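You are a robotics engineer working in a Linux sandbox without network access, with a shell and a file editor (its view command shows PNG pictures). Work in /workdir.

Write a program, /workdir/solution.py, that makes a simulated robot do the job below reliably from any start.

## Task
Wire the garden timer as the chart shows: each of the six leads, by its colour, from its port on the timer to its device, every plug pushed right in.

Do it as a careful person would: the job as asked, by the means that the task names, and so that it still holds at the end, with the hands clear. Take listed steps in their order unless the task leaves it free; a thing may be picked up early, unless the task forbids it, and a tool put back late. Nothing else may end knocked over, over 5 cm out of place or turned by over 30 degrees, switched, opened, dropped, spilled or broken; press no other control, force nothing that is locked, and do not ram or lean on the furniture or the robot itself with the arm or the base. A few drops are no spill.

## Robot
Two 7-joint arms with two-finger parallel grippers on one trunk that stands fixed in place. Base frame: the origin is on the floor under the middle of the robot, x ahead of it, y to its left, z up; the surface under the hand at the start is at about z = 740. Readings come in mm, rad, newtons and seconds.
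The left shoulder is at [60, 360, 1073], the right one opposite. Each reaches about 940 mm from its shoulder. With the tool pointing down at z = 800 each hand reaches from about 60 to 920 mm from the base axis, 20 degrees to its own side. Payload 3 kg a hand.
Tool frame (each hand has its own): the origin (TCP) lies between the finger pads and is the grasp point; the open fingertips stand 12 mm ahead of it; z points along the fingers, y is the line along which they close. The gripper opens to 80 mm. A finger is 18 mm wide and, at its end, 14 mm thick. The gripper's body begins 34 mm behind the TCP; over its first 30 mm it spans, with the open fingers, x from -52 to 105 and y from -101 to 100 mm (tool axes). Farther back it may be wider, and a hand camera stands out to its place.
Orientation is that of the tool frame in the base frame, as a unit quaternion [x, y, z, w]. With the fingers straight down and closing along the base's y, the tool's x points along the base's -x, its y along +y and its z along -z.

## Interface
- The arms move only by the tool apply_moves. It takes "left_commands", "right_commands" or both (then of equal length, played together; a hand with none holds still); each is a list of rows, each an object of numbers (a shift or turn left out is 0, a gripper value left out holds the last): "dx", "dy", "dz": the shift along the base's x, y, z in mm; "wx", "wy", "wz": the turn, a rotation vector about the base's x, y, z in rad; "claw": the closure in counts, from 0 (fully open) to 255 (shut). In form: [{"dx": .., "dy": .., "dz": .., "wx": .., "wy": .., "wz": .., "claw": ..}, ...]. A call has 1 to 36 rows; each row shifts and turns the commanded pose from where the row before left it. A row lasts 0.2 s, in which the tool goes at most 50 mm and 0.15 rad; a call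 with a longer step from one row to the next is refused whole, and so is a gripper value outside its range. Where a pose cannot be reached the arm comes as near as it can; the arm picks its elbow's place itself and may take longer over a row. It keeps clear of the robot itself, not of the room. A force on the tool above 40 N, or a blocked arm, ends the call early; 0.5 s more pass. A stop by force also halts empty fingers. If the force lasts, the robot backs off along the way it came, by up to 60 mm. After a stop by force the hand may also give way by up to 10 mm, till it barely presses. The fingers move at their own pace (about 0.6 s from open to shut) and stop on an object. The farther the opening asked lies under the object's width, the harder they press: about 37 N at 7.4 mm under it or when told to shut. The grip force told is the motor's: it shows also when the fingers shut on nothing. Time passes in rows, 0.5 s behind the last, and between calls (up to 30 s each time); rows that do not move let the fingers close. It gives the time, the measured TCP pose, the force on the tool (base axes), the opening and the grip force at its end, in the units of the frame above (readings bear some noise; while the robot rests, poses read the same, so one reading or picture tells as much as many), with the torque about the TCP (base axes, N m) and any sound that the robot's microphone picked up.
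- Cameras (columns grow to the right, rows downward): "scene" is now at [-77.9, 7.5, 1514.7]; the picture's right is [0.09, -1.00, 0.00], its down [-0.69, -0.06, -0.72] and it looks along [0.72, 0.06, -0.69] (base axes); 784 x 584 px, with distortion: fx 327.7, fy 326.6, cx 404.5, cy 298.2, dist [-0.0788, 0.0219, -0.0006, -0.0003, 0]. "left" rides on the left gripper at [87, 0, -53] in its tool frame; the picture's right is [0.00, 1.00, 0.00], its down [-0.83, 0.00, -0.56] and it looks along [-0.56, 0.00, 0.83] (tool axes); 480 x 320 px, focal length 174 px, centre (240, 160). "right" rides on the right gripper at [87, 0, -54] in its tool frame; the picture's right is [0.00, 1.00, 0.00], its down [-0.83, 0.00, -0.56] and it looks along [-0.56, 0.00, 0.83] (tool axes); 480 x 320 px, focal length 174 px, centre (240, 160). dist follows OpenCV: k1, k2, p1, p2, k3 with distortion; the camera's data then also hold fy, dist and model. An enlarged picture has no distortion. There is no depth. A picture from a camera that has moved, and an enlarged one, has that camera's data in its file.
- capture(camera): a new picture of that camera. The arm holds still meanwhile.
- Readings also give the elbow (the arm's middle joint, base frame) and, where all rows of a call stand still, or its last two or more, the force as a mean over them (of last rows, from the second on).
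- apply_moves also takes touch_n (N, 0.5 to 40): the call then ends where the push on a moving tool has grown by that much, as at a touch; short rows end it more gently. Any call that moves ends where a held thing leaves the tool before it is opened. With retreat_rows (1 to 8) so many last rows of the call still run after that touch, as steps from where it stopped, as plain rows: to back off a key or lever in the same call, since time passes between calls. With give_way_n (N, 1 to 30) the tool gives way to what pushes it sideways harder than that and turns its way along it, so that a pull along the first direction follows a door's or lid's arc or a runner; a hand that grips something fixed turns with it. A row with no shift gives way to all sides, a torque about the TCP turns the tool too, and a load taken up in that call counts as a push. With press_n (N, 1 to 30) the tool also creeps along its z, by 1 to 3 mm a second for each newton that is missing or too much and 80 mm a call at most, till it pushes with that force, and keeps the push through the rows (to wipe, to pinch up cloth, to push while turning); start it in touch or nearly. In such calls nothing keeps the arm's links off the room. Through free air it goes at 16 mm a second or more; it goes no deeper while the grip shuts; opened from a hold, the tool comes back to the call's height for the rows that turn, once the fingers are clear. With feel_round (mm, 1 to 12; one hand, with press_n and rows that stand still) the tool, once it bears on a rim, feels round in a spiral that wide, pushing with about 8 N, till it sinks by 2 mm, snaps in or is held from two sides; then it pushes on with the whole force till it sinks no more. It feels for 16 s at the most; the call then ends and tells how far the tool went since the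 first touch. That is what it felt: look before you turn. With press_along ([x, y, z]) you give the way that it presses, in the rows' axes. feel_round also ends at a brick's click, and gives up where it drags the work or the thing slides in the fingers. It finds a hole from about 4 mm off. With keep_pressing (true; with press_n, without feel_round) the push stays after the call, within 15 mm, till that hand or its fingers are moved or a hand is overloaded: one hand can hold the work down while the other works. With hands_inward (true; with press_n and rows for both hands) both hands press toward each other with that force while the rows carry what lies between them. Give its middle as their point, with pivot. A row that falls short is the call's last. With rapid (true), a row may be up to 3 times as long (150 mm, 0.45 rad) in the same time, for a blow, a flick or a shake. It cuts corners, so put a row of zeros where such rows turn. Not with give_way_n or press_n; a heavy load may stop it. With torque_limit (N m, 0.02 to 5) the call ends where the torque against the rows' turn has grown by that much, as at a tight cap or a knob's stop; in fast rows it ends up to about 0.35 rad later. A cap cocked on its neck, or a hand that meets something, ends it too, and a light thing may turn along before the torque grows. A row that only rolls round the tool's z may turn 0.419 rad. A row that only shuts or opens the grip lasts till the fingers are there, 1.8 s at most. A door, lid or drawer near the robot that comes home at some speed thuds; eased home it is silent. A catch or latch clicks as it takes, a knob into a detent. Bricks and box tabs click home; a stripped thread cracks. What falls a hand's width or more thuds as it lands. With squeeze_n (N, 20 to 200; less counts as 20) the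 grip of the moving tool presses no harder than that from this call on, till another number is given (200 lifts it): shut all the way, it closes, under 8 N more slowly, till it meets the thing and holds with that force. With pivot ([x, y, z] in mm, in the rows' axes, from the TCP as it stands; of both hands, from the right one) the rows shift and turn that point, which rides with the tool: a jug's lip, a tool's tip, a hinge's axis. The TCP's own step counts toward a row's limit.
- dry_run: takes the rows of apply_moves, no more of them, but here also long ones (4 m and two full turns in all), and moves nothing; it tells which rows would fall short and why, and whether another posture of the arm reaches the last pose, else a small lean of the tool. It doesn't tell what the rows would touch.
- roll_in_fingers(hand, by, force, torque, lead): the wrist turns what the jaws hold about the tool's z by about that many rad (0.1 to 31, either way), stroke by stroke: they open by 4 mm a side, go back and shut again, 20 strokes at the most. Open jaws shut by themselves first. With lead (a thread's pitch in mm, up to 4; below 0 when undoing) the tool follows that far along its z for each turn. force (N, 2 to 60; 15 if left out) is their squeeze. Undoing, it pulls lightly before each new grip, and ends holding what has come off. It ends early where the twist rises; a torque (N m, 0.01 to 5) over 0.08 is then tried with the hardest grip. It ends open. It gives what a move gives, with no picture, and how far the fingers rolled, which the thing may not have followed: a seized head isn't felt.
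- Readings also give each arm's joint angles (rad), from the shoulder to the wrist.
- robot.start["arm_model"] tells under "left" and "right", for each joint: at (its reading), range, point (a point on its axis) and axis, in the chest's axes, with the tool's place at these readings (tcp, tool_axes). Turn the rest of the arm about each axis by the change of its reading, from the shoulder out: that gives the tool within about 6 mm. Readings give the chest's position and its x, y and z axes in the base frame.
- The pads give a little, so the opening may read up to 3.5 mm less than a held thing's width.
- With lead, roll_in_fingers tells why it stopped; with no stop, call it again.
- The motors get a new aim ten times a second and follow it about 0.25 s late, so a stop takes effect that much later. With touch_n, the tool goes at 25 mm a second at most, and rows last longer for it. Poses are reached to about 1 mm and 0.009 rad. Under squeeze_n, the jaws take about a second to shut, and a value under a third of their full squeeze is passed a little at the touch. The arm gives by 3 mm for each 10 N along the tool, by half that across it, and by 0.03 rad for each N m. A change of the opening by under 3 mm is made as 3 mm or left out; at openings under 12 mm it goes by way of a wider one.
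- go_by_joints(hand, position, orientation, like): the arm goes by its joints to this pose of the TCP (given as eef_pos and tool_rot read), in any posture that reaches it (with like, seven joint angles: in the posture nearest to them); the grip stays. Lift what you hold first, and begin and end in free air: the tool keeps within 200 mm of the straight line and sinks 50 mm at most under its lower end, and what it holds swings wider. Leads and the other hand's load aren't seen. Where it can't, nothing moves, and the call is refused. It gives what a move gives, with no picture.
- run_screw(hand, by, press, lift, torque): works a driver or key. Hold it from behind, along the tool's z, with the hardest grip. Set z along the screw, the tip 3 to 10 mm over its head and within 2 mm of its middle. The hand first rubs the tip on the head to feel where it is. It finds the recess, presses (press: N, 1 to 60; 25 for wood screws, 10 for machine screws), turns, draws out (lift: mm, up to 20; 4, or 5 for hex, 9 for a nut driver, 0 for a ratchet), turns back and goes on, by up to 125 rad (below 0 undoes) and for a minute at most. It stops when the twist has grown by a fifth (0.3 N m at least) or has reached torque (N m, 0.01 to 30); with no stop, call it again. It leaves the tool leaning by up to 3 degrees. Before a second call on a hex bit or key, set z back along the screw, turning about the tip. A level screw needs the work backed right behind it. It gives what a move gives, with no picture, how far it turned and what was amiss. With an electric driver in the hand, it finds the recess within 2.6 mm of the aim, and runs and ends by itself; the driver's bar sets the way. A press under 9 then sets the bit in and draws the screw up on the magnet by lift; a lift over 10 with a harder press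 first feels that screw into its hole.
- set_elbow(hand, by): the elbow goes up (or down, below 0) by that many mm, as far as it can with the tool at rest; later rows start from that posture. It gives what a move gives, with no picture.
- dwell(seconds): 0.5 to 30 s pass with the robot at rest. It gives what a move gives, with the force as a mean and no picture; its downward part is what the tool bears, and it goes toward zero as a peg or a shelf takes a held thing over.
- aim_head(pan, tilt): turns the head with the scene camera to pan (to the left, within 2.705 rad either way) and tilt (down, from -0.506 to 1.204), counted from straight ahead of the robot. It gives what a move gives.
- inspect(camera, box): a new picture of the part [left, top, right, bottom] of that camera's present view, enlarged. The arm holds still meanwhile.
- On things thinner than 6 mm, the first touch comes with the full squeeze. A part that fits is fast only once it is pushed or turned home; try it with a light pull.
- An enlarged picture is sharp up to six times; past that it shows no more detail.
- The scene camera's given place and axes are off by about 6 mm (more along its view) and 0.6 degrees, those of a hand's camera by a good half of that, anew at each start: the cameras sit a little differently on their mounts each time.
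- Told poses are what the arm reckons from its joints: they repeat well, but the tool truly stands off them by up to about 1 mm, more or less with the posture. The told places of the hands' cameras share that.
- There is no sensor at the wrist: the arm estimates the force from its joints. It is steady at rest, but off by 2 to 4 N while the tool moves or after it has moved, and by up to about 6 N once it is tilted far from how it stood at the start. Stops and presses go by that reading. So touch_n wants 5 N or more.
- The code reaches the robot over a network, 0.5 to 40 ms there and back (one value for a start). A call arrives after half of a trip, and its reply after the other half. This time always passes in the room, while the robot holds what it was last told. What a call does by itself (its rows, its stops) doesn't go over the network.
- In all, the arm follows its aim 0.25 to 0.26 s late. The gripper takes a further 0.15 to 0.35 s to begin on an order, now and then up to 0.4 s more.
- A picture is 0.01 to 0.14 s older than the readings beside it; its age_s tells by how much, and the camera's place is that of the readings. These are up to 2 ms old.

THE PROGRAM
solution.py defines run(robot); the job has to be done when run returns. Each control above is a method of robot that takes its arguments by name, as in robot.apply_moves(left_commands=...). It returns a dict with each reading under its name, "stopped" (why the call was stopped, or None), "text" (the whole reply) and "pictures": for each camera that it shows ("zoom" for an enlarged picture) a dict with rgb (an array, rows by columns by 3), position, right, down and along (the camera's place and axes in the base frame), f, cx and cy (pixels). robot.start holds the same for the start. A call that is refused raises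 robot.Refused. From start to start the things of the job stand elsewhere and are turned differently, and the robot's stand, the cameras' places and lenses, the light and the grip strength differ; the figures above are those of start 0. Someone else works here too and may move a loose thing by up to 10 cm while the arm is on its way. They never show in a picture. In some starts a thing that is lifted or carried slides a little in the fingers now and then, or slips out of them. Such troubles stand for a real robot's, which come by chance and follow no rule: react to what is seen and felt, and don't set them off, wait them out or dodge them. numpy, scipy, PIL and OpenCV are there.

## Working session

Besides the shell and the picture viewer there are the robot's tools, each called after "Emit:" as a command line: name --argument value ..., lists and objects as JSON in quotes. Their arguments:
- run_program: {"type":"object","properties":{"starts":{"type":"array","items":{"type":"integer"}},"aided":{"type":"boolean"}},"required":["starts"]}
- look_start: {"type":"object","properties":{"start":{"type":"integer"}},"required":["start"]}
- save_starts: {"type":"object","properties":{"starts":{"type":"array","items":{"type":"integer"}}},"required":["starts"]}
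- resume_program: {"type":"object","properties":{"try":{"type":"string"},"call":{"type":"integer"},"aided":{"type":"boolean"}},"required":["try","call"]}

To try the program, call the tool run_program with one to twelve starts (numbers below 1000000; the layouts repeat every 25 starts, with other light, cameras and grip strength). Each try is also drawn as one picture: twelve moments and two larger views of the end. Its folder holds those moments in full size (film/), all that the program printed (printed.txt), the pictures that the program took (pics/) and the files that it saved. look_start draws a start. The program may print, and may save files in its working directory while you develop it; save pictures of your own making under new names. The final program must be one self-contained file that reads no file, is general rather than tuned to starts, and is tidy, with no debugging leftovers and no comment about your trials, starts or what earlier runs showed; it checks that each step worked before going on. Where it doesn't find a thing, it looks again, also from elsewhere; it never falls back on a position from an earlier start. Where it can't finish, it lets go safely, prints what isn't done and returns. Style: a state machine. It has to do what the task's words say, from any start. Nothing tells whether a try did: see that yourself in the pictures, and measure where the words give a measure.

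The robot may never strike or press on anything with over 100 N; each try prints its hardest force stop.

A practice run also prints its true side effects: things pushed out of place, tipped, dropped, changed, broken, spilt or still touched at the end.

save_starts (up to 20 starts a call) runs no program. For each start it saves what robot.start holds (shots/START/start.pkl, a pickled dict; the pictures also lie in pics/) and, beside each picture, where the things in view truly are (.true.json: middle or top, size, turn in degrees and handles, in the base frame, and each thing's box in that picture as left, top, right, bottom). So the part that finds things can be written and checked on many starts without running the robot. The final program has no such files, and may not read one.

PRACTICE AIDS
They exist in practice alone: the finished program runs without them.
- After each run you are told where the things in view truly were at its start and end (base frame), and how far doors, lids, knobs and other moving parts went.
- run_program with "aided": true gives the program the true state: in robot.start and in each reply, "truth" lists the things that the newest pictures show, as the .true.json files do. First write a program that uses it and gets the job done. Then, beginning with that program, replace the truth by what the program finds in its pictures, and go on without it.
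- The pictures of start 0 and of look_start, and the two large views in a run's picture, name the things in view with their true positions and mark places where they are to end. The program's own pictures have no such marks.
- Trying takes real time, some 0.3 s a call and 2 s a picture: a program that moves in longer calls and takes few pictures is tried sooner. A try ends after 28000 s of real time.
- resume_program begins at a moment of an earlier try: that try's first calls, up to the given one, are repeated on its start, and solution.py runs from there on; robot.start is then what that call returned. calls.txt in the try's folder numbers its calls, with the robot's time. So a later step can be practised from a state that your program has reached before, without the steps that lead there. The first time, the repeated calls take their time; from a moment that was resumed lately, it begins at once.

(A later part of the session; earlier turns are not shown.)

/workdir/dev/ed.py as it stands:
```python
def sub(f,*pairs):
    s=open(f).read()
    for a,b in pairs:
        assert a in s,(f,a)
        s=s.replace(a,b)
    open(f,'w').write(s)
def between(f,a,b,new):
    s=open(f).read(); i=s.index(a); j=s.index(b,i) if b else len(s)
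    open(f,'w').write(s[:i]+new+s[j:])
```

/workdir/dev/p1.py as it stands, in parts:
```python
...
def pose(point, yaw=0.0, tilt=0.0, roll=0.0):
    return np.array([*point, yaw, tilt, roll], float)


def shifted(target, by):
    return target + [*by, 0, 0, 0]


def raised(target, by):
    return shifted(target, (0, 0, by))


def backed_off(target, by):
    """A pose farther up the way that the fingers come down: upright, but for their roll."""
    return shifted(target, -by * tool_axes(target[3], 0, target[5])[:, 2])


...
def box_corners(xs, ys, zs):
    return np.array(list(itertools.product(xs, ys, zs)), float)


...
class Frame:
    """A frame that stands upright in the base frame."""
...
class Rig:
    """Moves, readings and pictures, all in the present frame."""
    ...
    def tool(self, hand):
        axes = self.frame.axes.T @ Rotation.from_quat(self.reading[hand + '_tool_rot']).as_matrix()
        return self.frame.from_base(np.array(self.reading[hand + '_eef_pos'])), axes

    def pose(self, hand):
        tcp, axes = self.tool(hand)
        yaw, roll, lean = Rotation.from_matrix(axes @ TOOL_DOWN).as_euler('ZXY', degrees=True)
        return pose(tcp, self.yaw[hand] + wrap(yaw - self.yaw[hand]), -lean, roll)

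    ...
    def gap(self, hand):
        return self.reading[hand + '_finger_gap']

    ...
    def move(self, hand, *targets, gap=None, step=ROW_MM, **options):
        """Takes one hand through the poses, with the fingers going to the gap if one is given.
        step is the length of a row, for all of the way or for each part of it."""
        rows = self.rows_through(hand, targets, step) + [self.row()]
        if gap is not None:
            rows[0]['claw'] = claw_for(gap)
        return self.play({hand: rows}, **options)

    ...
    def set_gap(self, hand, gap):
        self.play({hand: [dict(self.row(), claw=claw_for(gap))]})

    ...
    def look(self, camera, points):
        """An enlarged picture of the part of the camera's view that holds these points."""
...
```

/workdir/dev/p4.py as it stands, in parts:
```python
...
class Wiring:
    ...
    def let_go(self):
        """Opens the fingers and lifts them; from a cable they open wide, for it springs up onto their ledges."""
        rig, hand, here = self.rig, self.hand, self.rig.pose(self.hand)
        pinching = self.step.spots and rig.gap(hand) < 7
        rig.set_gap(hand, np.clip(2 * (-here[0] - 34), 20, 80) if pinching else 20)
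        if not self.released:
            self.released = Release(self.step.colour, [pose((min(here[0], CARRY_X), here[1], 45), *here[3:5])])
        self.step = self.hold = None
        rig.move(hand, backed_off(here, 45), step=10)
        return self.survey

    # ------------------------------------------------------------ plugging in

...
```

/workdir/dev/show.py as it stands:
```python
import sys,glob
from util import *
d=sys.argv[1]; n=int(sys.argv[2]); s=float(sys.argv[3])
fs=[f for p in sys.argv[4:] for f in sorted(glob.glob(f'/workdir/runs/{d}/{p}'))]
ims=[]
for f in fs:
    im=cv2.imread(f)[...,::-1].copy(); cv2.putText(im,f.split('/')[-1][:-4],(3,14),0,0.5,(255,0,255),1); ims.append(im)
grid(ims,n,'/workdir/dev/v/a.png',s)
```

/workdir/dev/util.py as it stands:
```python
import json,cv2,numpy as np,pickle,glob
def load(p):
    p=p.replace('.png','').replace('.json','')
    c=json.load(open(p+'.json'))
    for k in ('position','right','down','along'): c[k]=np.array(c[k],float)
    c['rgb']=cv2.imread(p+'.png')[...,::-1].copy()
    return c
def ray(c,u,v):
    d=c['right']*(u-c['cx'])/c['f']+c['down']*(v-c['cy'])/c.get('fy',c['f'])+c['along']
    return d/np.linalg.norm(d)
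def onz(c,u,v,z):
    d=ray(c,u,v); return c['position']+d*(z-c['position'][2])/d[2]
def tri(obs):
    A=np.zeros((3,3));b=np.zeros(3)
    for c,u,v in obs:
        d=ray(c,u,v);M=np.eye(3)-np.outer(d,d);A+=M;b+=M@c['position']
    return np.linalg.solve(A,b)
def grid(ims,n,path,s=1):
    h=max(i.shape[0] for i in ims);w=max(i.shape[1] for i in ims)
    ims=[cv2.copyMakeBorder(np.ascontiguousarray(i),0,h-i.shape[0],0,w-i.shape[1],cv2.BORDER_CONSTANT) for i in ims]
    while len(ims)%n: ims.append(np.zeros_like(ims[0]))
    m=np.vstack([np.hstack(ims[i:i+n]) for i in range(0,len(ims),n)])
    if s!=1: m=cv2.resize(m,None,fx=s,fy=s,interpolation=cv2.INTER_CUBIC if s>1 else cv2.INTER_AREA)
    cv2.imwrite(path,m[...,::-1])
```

View /workdir/dev/v/a.png

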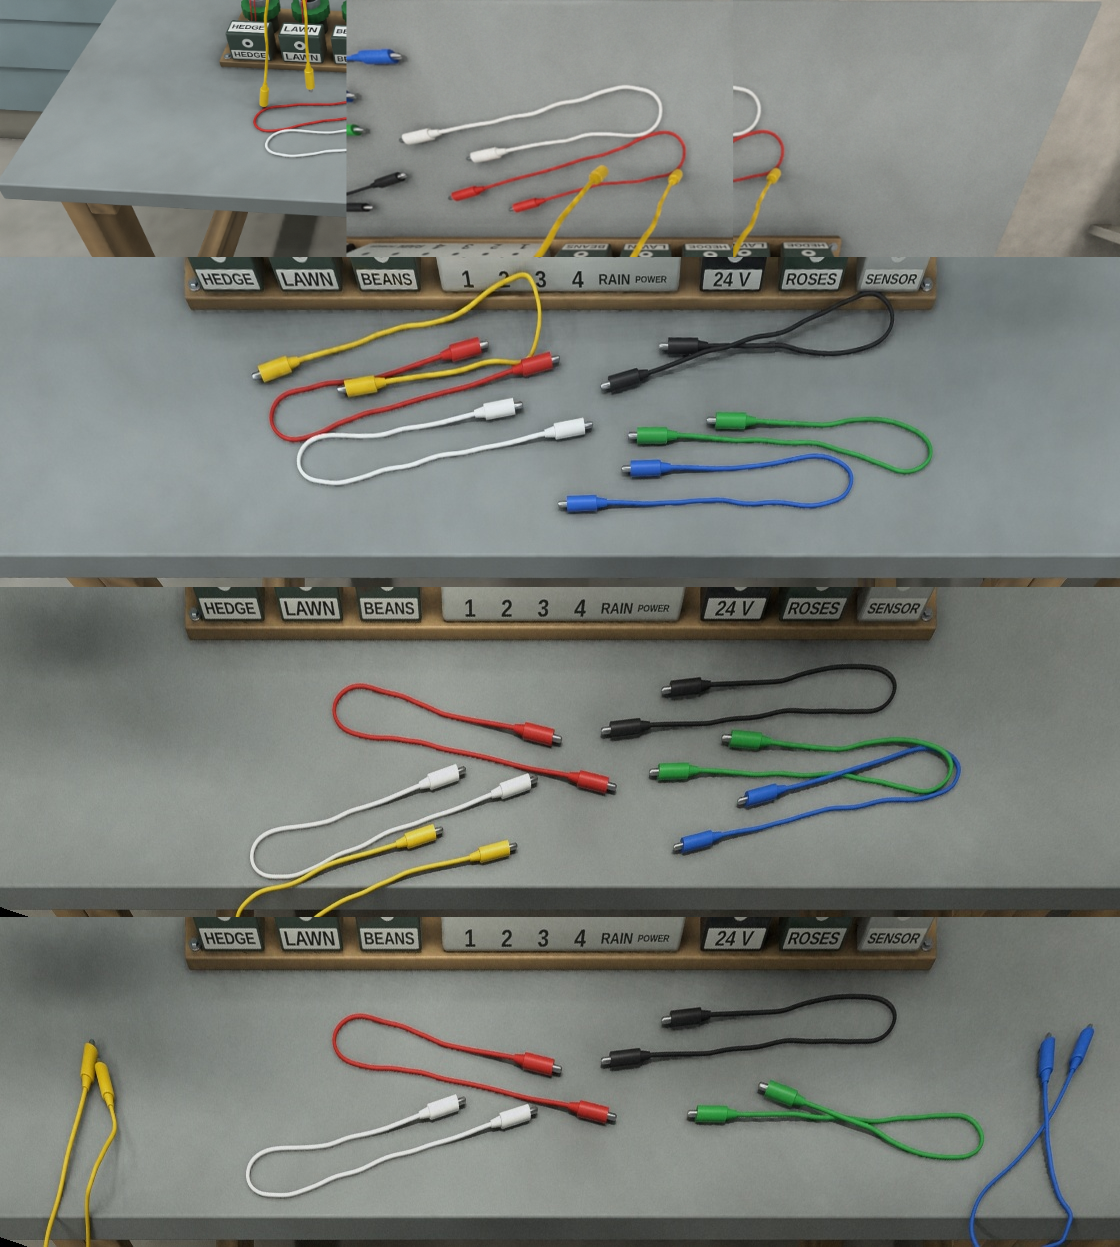

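```bash
cd /workdir/dev; sed -n 56,66p ../runs/040_start135/calls.txt; cat > probe.py <<'P'

import pickle
def run(robot):
    d='/workdir/runs/040_start135/'
    s=pickle.load(open(d+'state02.pkl','rb'))
    class RB:
        start=dict(robot.start,pictures=pickle.load(open(d+'state01.pkl','rb'))['lens']); Refused=robot.Refused
        def __getattr__(s,n): return getattr(robot,n)
    rig=Rig(RB()); rig.frame=Frame(*s['frame']); rig.fix=s['fix']; rig.mount=s['mount']; rig.yaw=s['yaw']
    n=[0]
    def shot():
        tcp,ax=rig.tool('left')
        a=rig.look('scene',tcp+box_corners((-90,90),(-90,90),(-30,60))).rgb
        b=robot.capture(camera='left')['pictures']['left']['rgb']
        c=rig.look('right',tcp+box_corners((-90,90),(-40,40),(-30,60))).rgb
        cv2.imwrite(f's{n[0]}.jpg',np.hstack([cv2.resize(a,(430,320)),b,c])[...,::-1]); n[0]+=1
        print(np.round(rig.pose('left')),rig.gap('left'))
    rig.move('right',pose((-270,0,200),90,45),pose((-270,230,130),90,45))
    shot()
    here=rig.pose('left')
    rig.set_gap('left',80); shot()
    rig.move('left',backed_off(here,45),step=10); shot()
    rig.move('left',raised(here,100),touch_n=11); shot()
P
cat p1.py p2.py p3.py p4.py probe.py > ../solution.py
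```

```text
56 53.1 s apply_moves
57 60.6 s apply_moves
58 68.3 s apply_moves
59 76.0 s apply_moves
60 83.7 s apply_moves
61 91.4 s apply_moves
62 93.5 s apply_moves
63 95.0 s apply_moves
64 96.7 s apply_moves
65 117.5 s apply_moves
66 117.5 s inspect
```

Emit:
resume_program --try "040_start135" --call 62

```text
start 135: the program ran to its end; ended at 105 s after 16 calls; force stops 0; side effects: none; picture: runs/041_start135/film.png
truly, at the start (base frame, mm): green lead middle [641.0, -215.0, 742.0]; green plug middle [641.0, -42.0, 746.0], turned 173.0 degrees; green plug middle [656.0, -121.0, 746.0], turned 177.0 degrees; yellow lead middle [574.0, 302.0, 742.0]; yellow plug middle [550.0, 136.0, 746.0], turned 177.0 degrees; yellow plug middle [586.0, 199.0, 746.0], turned -180.0 degrees; red lead middle [684.0, 240.0, 742.0]; red plug middle [713.0, 74.0, 746.0], turned -167.0 degrees; red plug middle [728.0, 146.0, 746.0], turned 23.0 degrees; blue lead middle [594.0, -138.0, 742.0]; blue plug middle [573.0, 28.0, 746.0], turned 44.0 degrees; blue plug middle [608.0, -36.0, 746.0], turned 128.0 degrees; white lead middle [630.0, 208.0, 742.0]; white plug middle [648.0, 41.0, 746.0], turned 148.0 degrees; white plug middle [668.0, 112.0, 746.0], turned -173.0 degrees; black lead middle [737.0, -175.0, 748.0]
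truly, at the end (base frame, mm): green lead middle [641.0, -215.0, 742.0]; green plug middle [641.0, -42.0, 746.0], turned 173.0 degrees; green plug middle [656.0, -121.0, 746.0], turned 177.0 degrees; yellow lead middle [555.0, 536.0, 750.0]; yellow plug middle [696.0, 511.0, 746.0], turned 125.0 degrees; yellow plug middle [662.0, 584.0, 746.0], turned 89.0 degrees; red lead middle [684.0, 240.0, 742.0]; red plug middle [713.0, 74.0, 746.0], turned -168.0 degrees; red plug middle [728.0, 146.0, 746.0], turned 23.0 degrees; blue lead middle [594.0, -138.0, 742.0]; blue plug middle [573.0, 28.0, 746.0], turned 44.0 degrees; blue plug middle [608.0, -36.0, 746.0], turned 128.0 degrees; white lead middle [631.0, 209.0, 742.0]; white plug middle [648.0, 41.0, 746.0], turned 173.0 degrees; white plug middle [668.0, 112.0, 746.0], turned -172.0 degrees; black lead middle [737.0, -175.0, 748.0]
[-272.  503.   30.  -87.    0.    0.] 2.4
[-272.  502.   31.  -87.    0.    0.] 80.0
[-272.  503.   75.  -87.    0.    0.] 80.0
[-272.  502.  130.  -87.    0.    0.] 80.0
```

```bash
cd /workdir/dev; python show.py 041_start135 1 1 's?.jpg'
```

```text
(no output)
```

View /workdir/dev/v/a.png

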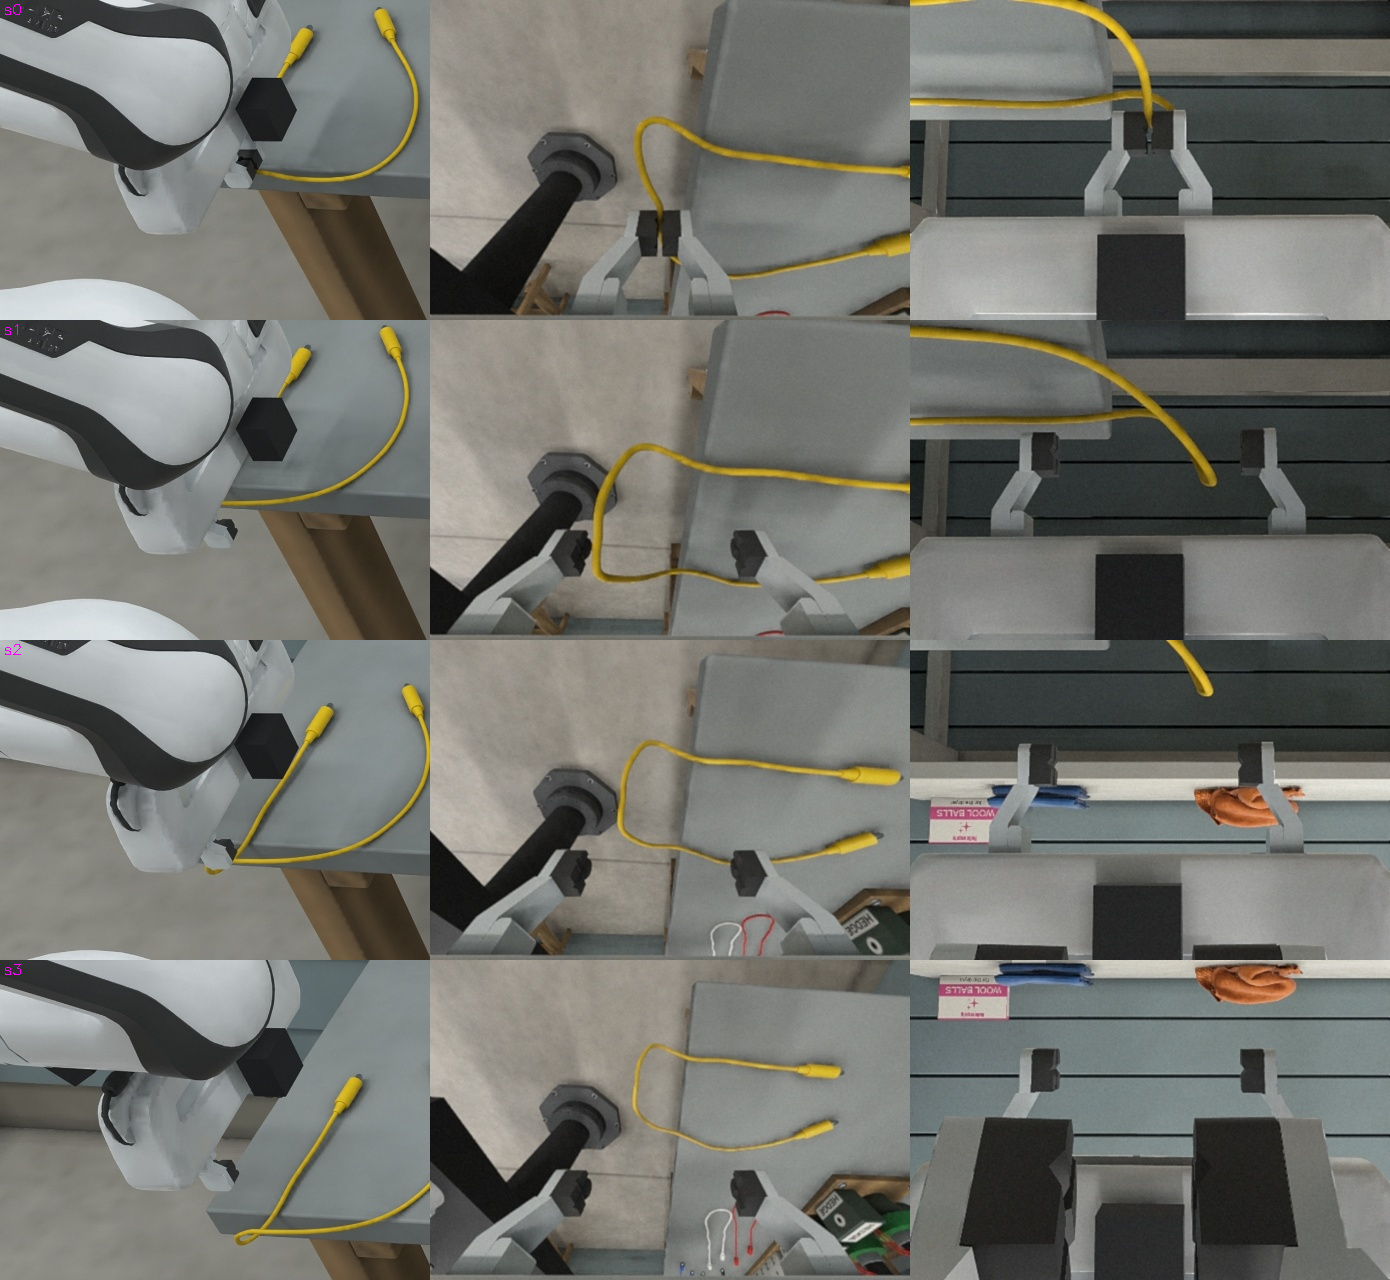

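```bash
cd /workdir/dev; python - <<'P'
from ed import *
sub('p4.py',
('''        """Opens the fingers and lifts them; from a cable they open wide, for it springs up onto their ledges."""
''','''        """Opens the fingers and lifts them. From a cable they open wide, for it springs up onto their ledges;
        from the bend of a lead that is laid out, which springs outward too, they also step away."""
'''),
("""*here[3:5])])
        self.step = self.hold = None
        rig.move(hand, backed_off(here, 45), step=10)
""","""*here[3:5])])
        elif self.step.socket is None:
            here = shifted(here, (-20, 0, 0))
        self.step = self.hold = None
        rig.move(hand, here, backed_off(here, 45), step=10)
"""))
P
mkdir -p old8; cp p?.py old8/; cat > final.sh <<'P'
#!/bin/bash
cd /workdir; cat dev/p1.py dev/p2.py dev/p3.py dev/p4.py > solution.py
awk 'length>120{print "long: "FNR}' solution.py
python - <<'Q'
import ast,re
s=open('solution.py').read(); t=ast.parse(s)
names=[n.name for n in ast.walk(t) if isinstance(n,(ast.FunctionDef,ast.ClassDef))]+[x.id for n in t.body if isinstance(n,ast.Assign) for tg in n.targets for x in ast.walk(tg) if isinstance(x,ast.Name)]
print('unused',[n for n in set(names) if len(re.findall(r'\b'+n+r'\b',s))<2], 'lines',s.count('\n'))
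exec(s,{})
Q
md5sum solution.py
P
chmod +x final.sh; ./final.sh
```

```text
unused [] lines 1663
0a1c84f790db58be44f6fbf8f3252e1a  solution.py
```

Emit:
run_program --starts '[12,13,14,15,16,17,18,19,20,21,22,23]'

```text
start 12: the program ran to its end; ended at 1889 s after 942 calls; force stops 1, the hardest at 40 N; side effects: none; picture: runs/042_start12/film.png
truly, at the start (base frame, mm): green lead middle [668.0, -287.0, 742.0]; green plug middle [610.0, -125.0, 746.0], turned -171.0 degrees; green plug middle [662.0, -188.0, 746.0], turned 70.0 degrees; yellow lead middle [591.0, 153.0, 743.0]; yellow plug middle [555.0, -11.0, 746.0], turned 171.0 degrees; yellow plug middle [600.0, 50.0, 746.0], turned -3.0 degrees; red lead middle [695.0, 192.0, 743.0]; red plug middle [721.0, 27.0, 746.0], turned -167.0 degrees; red plug middle [739.0, 98.0, 746.0], turned 17.0 degrees; blue lead middle [598.0, -403.0, 742.0]; blue plug middle [568.0, -238.0, 746.0], turned 14.0 degrees; blue plug middle [607.0, -300.0, 746.0], turned 156.0 degrees; white lead middle [637.0, 201.0, 744.0]; white plug middle [631.0, 38.0, 746.0], turned 169.0 degrees; white plug middle [660.0, 95.0, 746.0], turned 7.0 degrees; black lead middle [712.0, -360.0, 743.0]
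truly, at the end (base frame, mm): green lead middle [662.0, 103.0, 764.0]; green plug middle [761.0, -10.0, 787.0], turned -99.0 degrees; green plug middle [762.0, 147.0, 787.0], turned -89.0 degrees; yellow lead middle [669.0, 77.0, 761.0]; yellow plug middle [762.0, 225.0, 787.0], turned -79.0 degrees; yellow plug middle [761.0, -46.0, 787.0], turned 93.0 degrees; red lead middle [663.0, -225.0, 770.0]; red plug middle [762.0, -82.0, 787.0], turned 91.0 degrees; red plug middle [762.0, -347.0, 787.0], turned -91.0 degrees; blue lead middle [669.0, -23.0, 760.0]; blue plug middle [762.0, -118.0, 787.0], turned -116.0 degrees; blue plug middle [761.0, 69.0, 787.0], turned -86.0 degrees; white lead middle [653.0, -287.0, 764.0]; white plug middle [762.0, -154.0, 787.0], turned -90.0 degrees; white plug middle [762.0, -425.0, 786.0], turned -93.0 degrees; black lead middle [651.0, -188.0, 758.0]
All twelve plugs are right in.

start 13: the program ran to its end; ended at 2165 s after 1099 calls; force stops 0; side effects: none; picture: runs/042_start13/film.png
truly, at the start (base frame, mm): green lead middle [606.0, -263.0, 744.0]; green plug middle [659.0, -104.0, 746.0], turned 160.0 degrees; green plug middle [674.0, -180.0, 746.0], turned 152.0 degrees; yellow lead middle [564.0, 188.0, 744.0]; yellow plug middle [549.0, 20.0, 746.0], turned -179.0 degrees; yellow plug middle [571.0, 86.0, 746.0], turned 179.0 degrees; red lead middle [639.0, 210.0, 744.0]; red plug middle [726.0, 69.0, 746.0], turned 35.0 degrees; red plug middle [716.0, 137.0, 746.0], turned 37.0 degrees; blue lead middle [583.0, -249.0, 743.0]; blue plug middle [567.0, -81.0, 746.0], turned 165.0 degrees; blue plug middle [602.0, -149.0, 746.0], turned -179.0 degrees; white lead middle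 [615.0, 161.0, 742.0]; white plug middle [646.0, -3.0, 746.0], turned 19.0 degrees; white plug middle [660.0, 66.0, 746.0], turned -168.0 degrees; black lead middle [672.0, -254.0, 742.0]
truly, at the end (base frame, mm): green lead middle [652.0, 150.0, 762.0]; green plug middle [762.0, 40.0, 787.0], turned 89.0 degrees; green plug middle [762.0, 197.0, 787.0], turned 90.0 degrees; yellow lead middle [679.0, 138.0, 763.0]; yellow plug middle [761.0, 4.0, 787.0], turned 82.0 degrees; yellow plug middle [762.0, 275.0, 787.0], turned 87.0 degrees; red lead middle [659.0, -150.0, 771.0]; red plug middle [762.0, -297.0, 787.0], turned 90.0 degrees; red plug middle [761.0, -33.0, 787.0], turned 91.0 degrees; blue lead middle [686.0, 78.0, 760.0]; blue plug middle [761.0, 119.0, 787.0], turned -90.0 degrees; blue plug middle [762.0, -68.0, 787.0], turned 97.0 degrees; white lead middle [661.0, -248.0, 771.0]; white plug middle [761.0, -104.0, 787.0], turned 91.0 degrees; white plug middle [761.0, -375.0, 787.0], turned -85.0 degrees; black lead middle [650.0, -147.0, 757.0]
take: the fingers met something beside the yellow lead
take: the fingers met something beside the yellow lead
approach: the yellow plug isn't seen where it was
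approach: the yellow plug isn't seen where it was
All twelve plugs are right in.

start 14: the program ran to its end; ended at 1938 s after 954 calls; force stops 2, the hardest at 40 N; side effects: none; picture: runs/042_start14/film.png
truly, at the start (base frame, mm): green lead middle [639.0, -295.0, 742.0]; green plug middle [653.0, -128.0, 746.0], turned 160.0 degrees; green plug middle [675.0, -197.0, 746.0], turned 167.0 degrees; yellow lead middle [538.0, 308.0, 739.0]; yellow plug middle [592.0, 149.0, 746.0], turned -156.0 degrees; yellow plug middle [595.0, 222.0, 746.0], turned -156.0 degrees; red lead middle [710.0, 280.0, 742.0]; red plug middle [713.0, 113.0, 746.0], turned -177.0 degrees; red plug middle [739.0, 181.0, 746.0], turned 11.0 degrees; blue lead middle [561.0, -251.0, 742.0]; blue plug middle [551.0, -84.0, 746.0], turned 8.0 degrees; blue plug middle [582.0, -150.0, 746.0], turned 149.0 degrees; white lead middle [616.0, 265.0, 742.0]; white plug middle [639.0, 99.0, 746.0], turned 179.0 degrees; white plug middle [656.0, 170.0, 746.0], turned -171.0 degrees; black lead middle [698.0, -138.0, 742.0]
truly, at the end (base frame, mm): green lead middle [653.0, 137.0, 764.0]; green plug middle [761.0, 90.0, 787.0], turned 90.0 degrees; green plug middle [762.0, 247.0, 787.0], turned 91.0 degrees; yellow lead middle [651.0, 175.0, 762.0]; yellow plug middle [762.0, 325.0, 787.0], turned -89.0 degrees; yellow plug middle [762.0, 54.0, 787.0], turned 80.0 degrees; red lead middle [657.0, -123.0, 772.0]; red plug middle [762.0, 17.0, 787.0], turned 92.0 degrees; red plug middle [761.0, -247.0, 787.0], turned -91.0 degrees; blue lead middle [664.0, 112.0, 760.0]; blue plug middle [762.0, -18.0, 787.0], turned 89.0 degrees; blue plug middle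 [762.0, 169.0, 787.0], turned 89.0 degrees; white lead middle [675.0, -186.0, 794.0]; white plug middle [762.0, -54.0, 787.0], turned 91.0 degrees; white plug middle [761.0, -326.0, 786.0], turned -90.0 degrees; black lead middle [652.0, -102.0, 760.0]
All twelve plugs are right in.

start 15: the program ran to its end; ended at 2461 s after 1303 calls; force stops 0; side effects: none; picture: runs/042_start15/film.png
truly, at the start (base frame, mm): green lead middle [645.0, -209.0, 742.0]; green plug middle [635.0, -42.0, 746.0], turned 168.0 degrees; green plug middle [667.0, -107.0, 746.0], turned 175.0 degrees; yellow lead middle [556.0, 241.0, 742.0]; yellow plug middle [554.0, 73.0, 746.0], turned 178.0 degrees; yellow plug middle [582.0, 140.0, 746.0], turned -179.0 degrees; red lead middle [713.0, 265.0, 742.0]; red plug middle [720.0, 98.0, 746.0], turned 161.0 degrees; red plug middle [744.0, 166.0, 746.0], turned 14.0 degrees; blue lead middle [570.0, -201.0, 742.0]; blue plug middle [568.0, -34.0, 746.0], turned 5.0 degrees; blue plug middle [596.0, -101.0, 746.0], turned 147.0 degrees; white lead middle [679.0, 364.0, 743.0]; white plug middle [641.0, 200.0, 746.0], turned 169.0 degrees; white plug middle [683.0, 261.0, 746.0], turned -176.0 degrees; black lead middle [705.0, -141.0, 742.0]
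truly, at the end (base frame, mm): green lead middle [652.0, 246.0, 761.0]; green plug middle [762.0, 140.0, 787.0], turned 87.0 degrees; green plug middle [762.0, 297.0, 787.0], turned -89.0 degrees; yellow lead middle [693.0, 243.0, 765.0]; yellow plug middle [762.0, 375.0, 786.0], turned 99.0 degrees; yellow plug middle [762.0, 104.0, 787.0], turned 99.0 degrees; red lead middle [661.0, -75.0, 770.0]; red plug middle [762.0, 68.0, 787.0], turned -94.0 degrees; red plug middle [762.0, -197.0, 787.0], turned 92.0 degrees; blue lead middle [661.0, 151.0, 759.0]; blue plug middle [761.0, 32.0, 787.0], turned 88.0 degrees; blue plug middle [762.0, 219.0, 787.0], turned -89.0 degrees; white lead middle [682.0, -163.0, 777.0]; white plug middle [761.0, -5.0, 787.0], turned 92.0 degrees; white plug middle [761.0, -275.0, 786.0], turned -92.0 degrees; black lead middle [669.0, -128.0, 769.0]
approach: the fingers have no room at the red lead
approach: the fingers have no room at the red lead
take: the fingers stand 0.0 mm apart on the red lead
approach: the white plug isn't seen where it was
approach: the white plug isn't seen where it was
draw_out: the white lead was held up
lift: the black lead comes up with the white plug
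draw_out: the red lead was held up
draw_out: the red lead was held up
All twelve plugs are right in.

start 16: the program ran to its end; ended at 1965 s after 972 calls; force stops 0; side effects: none; picture: runs/042_start16/film.png
truly, at the start (base frame, mm): green lead middle [590.0, -168.0, 745.0]; green plug middle [643.0, -14.0, 746.0], turned 152.0 degrees; green plug middle [652.0, -87.0, 746.0], turned 158.0 degrees; yellow lead middle [523.0, 243.0, 734.0]; yellow plug middle [578.0, 85.0, 746.0], turned -154.0 degrees; yellow plug middle [579.0, 158.0, 746.0], turned -154.0 degrees; red lead middle [692.0, 250.0, 742.0]; red plug middle [707.0, 83.0, 746.0], turned -174.0 degrees; red plug middle [728.0, 153.0, 746.0], turned 14.0 degrees; blue lead middle [620.0, -317.0, 742.0]; blue plug middle [562.0, -159.0, 746.0], turned 174.0 degrees; blue plug middle [611.0, -213.0, 746.0], turned -179.0 degrees; white lead middle [605.0, 239.0, 742.0]; white plug middle [646.0, 76.0, 746.0], turned -164.0 degrees; white plug middle [656.0, 148.0, 746.0], turned -164.0 degrees; black lead middle [732.0, -213.0, 742.0]
truly, at the end (base frame, mm): green lead middle [661.0, 180.0, 759.0]; green plug middle [761.0, 90.0, 787.0], turned 87.0 degrees; green plug middle [762.0, 247.0, 787.0], turned 90.0 degrees; yellow lead middle [672.0, 175.0, 759.0]; yellow plug middle [762.0, 325.0, 787.0], turned -59.0 degrees; yellow plug middle [762.0, 54.0, 787.0], turned 89.0 degrees; red lead middle [663.0, -127.0, 772.0]; red plug middle [762.0, 18.0, 787.0], turned 91.0 degrees; red plug middle [762.0, -247.0, 787.0], turned -94.0 degrees; blue lead middle [659.0, 106.0, 761.0]; blue plug middle [762.0, -18.0, 787.0], turned 89.0 degrees; blue plug middle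 [762.0, 169.0, 787.0], turned 90.0 degrees; white lead middle [658.0, -194.0, 768.0]; white plug middle [762.0, -54.0, 787.0], turned 91.0 degrees; white plug middle [761.0, -325.0, 787.0], turned -93.0 degrees; black lead middle [654.0, -82.0, 764.0]
All twelve plugs are right in.

start 17: the program ran to its end; ended at 2008 s after 1031 calls; force stops 0; side effects: none; picture: runs/042_start17/film.png
truly, at the start (base frame, mm): green lead middle [615.0, -211.0, 742.0]; green plug middle [615.0, -43.0, 746.0], turned 6.0 degrees; green plug middle [642.0, -111.0, 746.0], turned 171.0 degrees; yellow lead middle [564.0, 214.0, 742.0]; yellow plug middle [560.0, 46.0, 746.0], turned 176.0 degrees; yellow plug middle [589.0, 113.0, 746.0], turned 179.0 degrees; red lead middle [702.0, 228.0, 742.0]; red plug middle [702.0, 60.0, 746.0], turned -179.0 degrees; red plug middle [729.0, 128.0, 746.0], turned 9.0 degrees; blue lead middle [571.0, -300.0, 743.0]; blue plug middle [561.0, -131.0, 746.0], turned 5.0 degrees; blue plug middle [595.0, -200.0, 746.0], turned -170.0 degrees; white lead middle [592.0, 142.0, 743.0]; white plug middle [583.0, -23.0, 746.0], turned 176.0 degrees; white plug middle [617.0, 41.0, 746.0], turned 178.0 degrees; black lead middle [733.0, -180.0, 742.0]
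truly, at the end (base frame, mm): green lead middle [651.0, 190.0, 758.0]; green plug middle [762.0, 90.0, 787.0], turned 89.0 degrees; green plug middle [762.0, 246.0, 787.0], turned -86.0 degrees; yellow lead middle [665.0, 177.0, 768.0]; yellow plug middle [762.0, 325.0, 787.0], turned 91.0 degrees; yellow plug middle [761.0, 54.0, 787.0], turned -90.0 degrees; red lead middle [666.0, -132.0, 774.0]; red plug middle [761.0, 18.0, 787.0], turned 91.0 degrees; red plug middle [762.0, -247.0, 787.0], turned -91.0 degrees; blue lead middle [654.0, 95.0, 761.0]; blue plug middle [762.0, -18.0, 787.0], turned 88.0 degrees; blue plug middle [762.0, 169.0, 787.0], turned -88.0 degrees; white lead middle [693.0, -174.0, 767.0]; white plug middle [761.0, -54.0, 787.0], turned -93.0 degrees; white plug middle [761.0, -324.0, 787.0], turned -94.0 degrees; black lead middle [665.0, -150.0, 771.0]
haul_in: the black lead was held up
All twelve plugs are right in.

start 18: the program ran to its end; ended at 1871 s after 959 calls; force stops 0; side effects: none; picture: runs/042_start18/film.png
truly, at the start (base frame, mm): green lead middle [658.0, -192.0, 745.0]; green plug middle [653.0, -27.0, 746.0], turned 0.0 degrees; green plug middle [686.0, -93.0, 746.0], turned 178.0 degrees; yellow lead middle [564.0, 229.0, 742.0]; yellow plug middle [570.0, 61.0, 746.0], turned -179.0 degrees; yellow plug middle [594.0, 129.0, 746.0], turned -177.0 degrees; red lead middle [722.0, 257.0, 742.0]; red plug middle [699.0, 91.0, 746.0], turned 174.0 degrees; red plug middle [736.0, 154.0, 746.0], turned 2.0 degrees; blue lead middle [640.0, -234.0, 743.0]; blue plug middle [614.0, -67.0, 746.0], turned 11.0 degrees; blue plug middle [651.0, -133.0, 746.0], turned 2.0 degrees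; white lead middle [656.0, 363.0, 742.0]; white plug middle [660.0, 195.0, 746.0], turned -176.0 degrees; white plug middle [686.0, 263.0, 746.0], turned -177.0 degrees; black lead middle [694.0, -239.0, 743.0]
truly, at the end (base frame, mm): green lead middle [657.0, 213.0, 758.0]; green plug middle [762.0, 140.0, 787.0], turned -88.0 degrees; green plug middle [762.0, 297.0, 787.0], turned -87.0 degrees; yellow lead middle [687.0, 200.0, 762.0]; yellow plug middle [762.0, 374.0, 787.0], turned 91.0 degrees; yellow plug middle [762.0, 104.0, 787.0], turned -92.0 degrees; red lead middle [670.0, -26.0, 761.0]; red plug middle [762.0, 68.0, 787.0], turned 95.0 degrees; red plug middle [761.0, -197.0, 787.0], turned -94.0 degrees; blue lead middle [656.0, 150.0, 772.0]; blue plug middle [761.0, 32.0, 787.0], turned 89.0 degrees; blue plug middle [762.0, 218.0, 787.0], turned 93.0 degrees; white lead middle [661.0, -148.0, 771.0]; white plug middle [762.0, -4.0, 787.0], turned 91.0 degrees; white plug middle [762.0, -275.0, 787.0], turned -89.0 degrees; black lead middle [635.0, -54.0, 763.0]
All twelve plugs are right in.

start 19: the program ran to its end; ended at 2027 s after 1003 calls; force stops 0; side effects: none; picture: runs/042_start19/film.png
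truly, at the start (base frame, mm): green lead middle [624.0, -288.0, 743.0]; green plug middle [648.0, -116.0, 746.0], turned 146.0 degrees; green plug middle [664.0, -202.0, 746.0], turned -13.0 degrees; yellow lead middle [561.0, 248.0, 742.0]; yellow plug middle [585.0, 82.0, 746.0], turned -174.0 degrees; yellow plug middle [603.0, 153.0, 746.0], turned -172.0 degrees; red lead middle [713.0, 234.0, 742.0]; red plug middle [711.0, 66.0, 746.0], turned -179.0 degrees; red plug middle [739.0, 133.0, 746.0], turned 9.0 degrees; blue lead middle [526.0, -156.0, 732.0]; blue plug middle [568.0, 4.0, 746.0], turned -24.0 degrees; blue plug middle [573.0, -68.0, 746.0], turned -23.0 degrees; white lead middle [628.0, 139.0, 742.0]; white plug middle [655.0, -25.0, 746.0], turned -158.0 degrees; white plug middle [654.0, 47.0, 746.0], turned -154.0 degrees; black lead middle [656.0, -226.0, 746.0]
truly, at the end (base frame, mm): green lead middle [653.0, 195.0, 763.0]; green plug middle [762.0, 90.0, 787.0], turned -90.0 degrees; green plug middle [762.0, 247.0, 787.0], turned 87.0 degrees; yellow lead middle [661.0, 180.0, 765.0]; yellow plug middle [762.0, 325.0, 787.0], turned 92.0 degrees; yellow plug middle [761.0, 54.0, 787.0], turned -91.0 degrees; red lead middle [670.0, -131.0, 767.0]; red plug middle [762.0, 18.0, 787.0], turned 91.0 degrees; red plug middle [762.0, -247.0, 787.0], turned -90.0 degrees; blue lead middle [701.0, 128.0, 769.0]; blue plug middle [761.0, -18.0, 786.0], turned -101.0 degrees; blue plug middle [762.0, 169.0, 787.0], turned -89.0 degrees; white lead middle [660.0, -201.0, 774.0]; white plug middle [762.0, -54.0, 787.0], turned 98.0 degrees; white plug middle [761.0, -325.0, 787.0], turned -92.0 degrees; black lead middle [636.0, -156.0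, 758.0]
approach: the blue plug isn't seen where it was
All twelve plugs are right in.

start 20: the program ran to its end; ended at 1950 s after 954 calls; force stops 0; side effects: none; picture: runs/042_start20/film.png
truly, at the start (base frame, mm): green lead middle [604.0, -283.0, 742.0]; green plug middle [641.0, -120.0, 746.0], turned 153.0 degrees; green plug middle [653.0, -192.0, 746.0], turned 159.0 degrees; yellow lead middle [516.0, 268.0, 726.0]; yellow plug middle [567.0, 111.0, 746.0], turned -155.0 degrees; yellow plug middle [569.0, 184.0, 746.0], turned -155.0 degrees; red lead middle [669.0, 236.0, 743.0]; red plug middle [728.0, 79.0, 746.0], turned 27.0 degrees; red plug middle [729.0, 152.0, 746.0], turned 21.0 degrees; blue lead middle [518.0, -172.0, 727.0]; blue plug middle [578.0, -18.0, 746.0], turned -30.0 degrees; blue plug middle [573.0, -91.0, 746.0], turned -30.0 degrees; white lead middle [661.0, 301.0, 744.0]; white plug middle [618.0, 139.0, 746.0], turned -7.0 degrees; white plug middle [649.0, 200.0, 746.0], turned -117.0 degrees; black lead middle [693.0, -221.0, 742.0]
truly, at the end (base frame, mm): green lead middle [648.0, 182.0, 759.0]; green plug middle [762.0, 90.0, 787.0], turned 88.0 degrees; green plug middle [761.0, 246.0, 787.0], turned -82.0 degrees; yellow lead middle [679.0, 170.0, 760.0]; yellow plug middle [762.0, 324.0, 787.0], turned 67.0 degrees; yellow plug middle [761.0, 53.0, 787.0], turned 98.0 degrees; red lead middle [672.0, -134.0, 765.0]; red plug middle [761.0, 17.0, 787.0], turned 91.0 degrees; red plug middle [762.0, -247.0, 787.0], turned 91.0 degrees; blue lead middle [677.0, 101.0, 772.0]; blue plug middle [762.0, -18.0, 787.0], turned -95.0 degrees; blue plug middle [761.0, 169.0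, 787.0], turned 88.0 degrees; white lead middle [666.0, -202.0, 767.0]; white plug middle [761.0, -55.0, 787.0], turned 92.0 degrees; white plug middle [762.0, -325.0, 787.0], turned 90.0 degrees; black lead middle [655.0, -85.0, 761.0]
All twelve plugs are right in.

start 21: the program ran to its end; ended at 3124 s after 2502 calls; force stops 1, the hardest at 40 N; side effects: st green lead a on the floor; st green lead b on the floor; picture: runs/042_start21/film.png
truly, at the start (base frame, mm): green lead middle [616.0, -325.0, 745.0]; green plug middle [650.0, -160.0, 746.0], turned -16.0 degrees; green plug middle [650.0, -232.0, 746.0], turned 1.0 degrees; yellow lead middle [544.0, 85.0, 742.0]; yellow plug middle [558.0, -83.0, 746.0], turned -171.0 degrees; yellow plug middle [579.0, -13.0, 746.0], turned -171.0 degrees; red lead middle [673.0, 157.0, 743.0]; red plug middle [728.0, 0.0, 746.0], turned -157.0 degrees; red plug middle [736.0, 73.0, 746.0], turned 16.0 degrees; blue lead middle [583.0, -351.0, 745.0]; blue plug middle [550.0, -194.0, 746.0], turned -7.0 degrees; blue plug middle [593.0, -241.0, 746.0], turned 1.0 degrees; white lead middle [701.0, 114.0, 743.0]; white plug middle [636.0, -42.0, 746.0], turned -15.0 degrees; white plug middle [686.0, 14.0, 746.0], turned -28.0 degrees; black lead middle [651.0, -334.0, 744.0]
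truly, at the end (base frame, mm): green lead middle [398.0, -296.0, 12.0]; green plug middle [284.0, -175.0, 6.0], turned -47.0 degrees; green plug middle [574.0, -427.0, 7.0], turned -167.0 degrees; yellow lead middle [648.0, 78.0, 764.0]; yellow plug middle [762.0, 225.0, 787.0], turned -55.0 degrees; yellow plug middle [761.0, -46.0, 787.0], turned 76.0 degrees; red lead middle [662.0, -224.0, 770.0]; red plug middle [762.0, -83.0, 787.0], turned 91.0 degrees; red plug middle [762.0, -347.0, 787.0], turned 90.0 degrees; blue lead middle [654.0, -73.0, 775.0]; blue plug middle [761.0, 69.0, 787.0], turned -87.0 degrees; blue plug middle [761.0, -118.0, 786.0], turned 86.0 degrees; white lead middle [670.0, -288.0, 786.0]; white plug middle [762.0, -425.0, 787.0], turned 87.0 degrees; white plug middle [762.0, -154.0, 787.0], turned -89.0 degrees; black lead middle [647.0, -256.0, 770.0]
ed
choose: no plug or cable can be gripped
choose: no plug or cable can be gripped
choose: no plug or cable can be gripped
choose: no plug or cable can be gripped
choose: no plug or cable can be gripped
choose: no plug or cable can be gripped
choose: no plug or cable can be gripped
choose: no plug or cable can be gripped
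choose: no plug or cable can be gripped
choose: no plug or cable can be gripped
choose: no plug or cable can be gripped
choose: no plug or cable can be gripped
choose: no plug or cable can be gripped
choose: no plug or cable can be gripped
choose: no plug or cable can be gripped
choose: no plug or cable can be gripped
choose: no plug or cable can be gripped
choose: no plug or cable can be gripped
choose: no plug or cable can be gripped
choose: no plug or cable can be gripped
choose: no plug or cable can be gripped
choose: no plug or cable can be gripped
choose: no plug or cable can be gripped
choose: no plug or cable can be gripped
choose: no plug or cable can be gripped
choose: no plug or cable can be gripped
choose: no plug or cable can be gripped
choose: no plug or cable can be gripped
choose: no plug or cable can be gripped
choose: no plug or cable can be gripped
choose: no plug or cable can be gripped
choose: no plug or cable can be gripped
choose: no plug or cable can be gripped
choose: no plug or cable can be gripped
choose: no plug or cable can be gripped
choose: no plug or cable can be gripped
choose: no plug or cable can be gripped
choose: no plug or cable can be gripped
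choose: no plug or cable can be gripped
choose: no plug or cable can be gripped
choose: no plug or cable can be gripped
choose: no plug or cable can be gripped
choose: no plug or cable can be gripped
choose: no plug or cable can be gripped
choose: no plug or cable can be gripped
choose: no plug or cable can be gripped
choose: no plug or cable can be gripped
choose: no plug or cable can be gripped
choose: no plug or cable can be gripped
choose: no plug or cable can be gripped
choose: no plug or cable can be gripped
choose: no plug or cable can be gripped
choose: no plug or cable can be gripped
choose: no plug or cable can be gripped
choose: no plug or cable can be gripped
choose: no plug or cable can be gripped
choose: no plug or cable can be gripped
choose: no plug or cable can be gripped
choose: no plug or cable can be gripped
choose: no plug or cable can be gripped
choose: no plug or cable can be gripped
Not done: green to LAWN, green to ZONE 1, blue to ZONE 4

start 22: the program ran to its end; ended at 2257 s after 1186 calls; force stops 0; side effects: none; picture: runs/042_start22/film.png
truly, at the start (base frame, mm): green lead middle [637.0, -290.0, 743.0]; green plug middle [664.0, -129.0, 746.0], turned 170.0 degrees; green plug middle [676.0, -189.0, 746.0], turned 161.0 degrees; yellow lead middle [594.0, 247.0, 742.0]; yellow plug middle [599.0, 80.0, 746.0], turned -177.0 degrees; yellow plug middle [627.0, 148.0, 746.0], turned -175.0 degrees; red lead middle [730.0, 258.0, 742.0]; red plug middle [706.0, 92.0, 746.0], turned 173.0 degrees; red plug middle [743.0, 155.0, 746.0], turned 1.0 degrees; blue lead middle [603.0, -184.0, 743.0]; blue plug middle [577.0, -13.0, 746.0], turned 177.0 degrees; blue plug middle [615.0, -88.0, 746.0], turned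 -172.0 degrees; white lead middle [620.0, 190.0, 743.0]; white plug middle [646.0, 24.0, 746.0], turned -167.0 degrees; white plug middle [663.0, 95.0, 746.0], turned -167.0 degrees; black lead middle [712.0, -209.0, 742.0]
truly, at the end (base frame, mm): green lead middle [653.0, 197.0, 763.0]; green plug middle [762.0, 90.0, 787.0], turned 89.0 degrees; green plug middle [762.0, 246.0, 787.0], turned 91.0 degrees; yellow lead middle [660.0, 159.0, 761.0]; yellow plug middle [761.0, 325.0, 786.0], turned 98.0 degrees; yellow plug middle [761.0, 54.0, 787.0], turned -91.0 degrees; red lead middle [678.0, -92.0, 769.0]; red plug middle [761.0, 18.0, 786.0], turned 105.0 degrees; red plug middle [761.0, -247.0, 787.0], turned 90.0 degrees; blue lead middle [659.0, 105.0, 765.0]; blue plug middle [761.0, -18.0, 787.0], turned 89.0 degrees; blue plug middle [762.0, 168.0, 787.0], turned 91.0 degrees; white lead middle [708.0, -181.0, 777.0]; white plug middle [761.0, -53.0, 787.0], turned 88.0 degrees; white plug middle [761.0, -325.0, 787.0], turned -99.0 degrees; black lead middle [666.0, -161.0, 766.0]
press_home: the fingers stand 0.0 mm apart behind RAIN
lay_out: the red lead was held up
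survey: an arm was held up on its way
survey: an arm was held up on its way
survey: an arm was held up on its way
survey: an arm was held up on its way
take: the fingers stand 0.0 mm apart on the black lead
lift: the red lead comes up with the black plug
lift: the red lead comes up with the black plug
haul_in: the black lead was held up
haul_in: the black lead was held up
All twelve plugs are right in.

start 23: the program ran to its end; ended at 2019 s after 1010 calls; force stops 0; side effects: none; picture: runs/042_start23/film.png
truly, at the start (base frame, mm): green lead middle [617.0, -298.0, 742.0]; green plug middle [671.0, -139.0, 746.0], turned -23.0 degrees; green plug middle [676.0, -213.0, 746.0], turned 153.0 degrees; yellow lead middle [553.0, 253.0, 742.0]; yellow plug middle [561.0, 85.0, 746.0], turned -179.0 degrees; yellow plug middle [585.0, 154.0, 746.0], turned -176.0 degrees; red lead middle [720.0, 225.0, 742.0]; red plug middle [717.0, 58.0, 746.0], turned -180.0 degrees; red plug middle [746.0, 125.0, 746.0], turned 8.0 degrees; blue lead middle [513.0, -196.0, 719.0]; blue plug middle [565.0, -42.0, 746.0], turned -28.0 degrees; blue plug middle [562.0, -116.0, 746.0], turned -28.0 degrees; white lead middle [626.0, 273.0, 742.0]; white plug middle [653.0, 107.0, 746.0], turned -168.0 degrees; white plug middle [669.0, 179.0, 746.0], turned -169.0 degrees; black lead middle [696.0, -158.0, 742.0]
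truly, at the end (base frame, mm): green lead middle [655.0, 203.0, 765.0]; green plug middle [761.0, 90.0, 787.0], turned 89.0 degrees; green plug middle [762.0, 247.0, 787.0], turned 89.0 degrees; yellow lead middle [665.0, 186.0, 761.0]; yellow plug middle [761.0, 325.0, 786.0], turned 92.0 degrees; yellow plug middle [762.0, 54.0, 787.0], turned -91.0 degrees; red lead middle [659.0, -124.0, 768.0]; red plug middle [762.0, 18.0, 787.0], turned 92.0 degrees; red plug middle [761.0, -247.0, 787.0], turned 92.0 degrees; blue lead middle [697.0, 102.0, 778.0]; blue plug middle [762.0, -18.0, 786.0], turned 101.0 degrees; blue plug middle [762.0, 169.0, 787.0], turned -90.0 degrees; white lead middle [666.0, -201.0, 775.0]; white plug middle [761.0, -54.0, 787.0], turned 91.0 degrees; white plug middle [761.0, -325.0, 787.0], turned -94.0 degrees; black lead middle [653.0, -115.0, 758.0]
take: the fingers stand 0.0 mm apart on the red lead
take: the fingers stand 0.0 mm apart on the red lead
All twelve plugs are right in.
```

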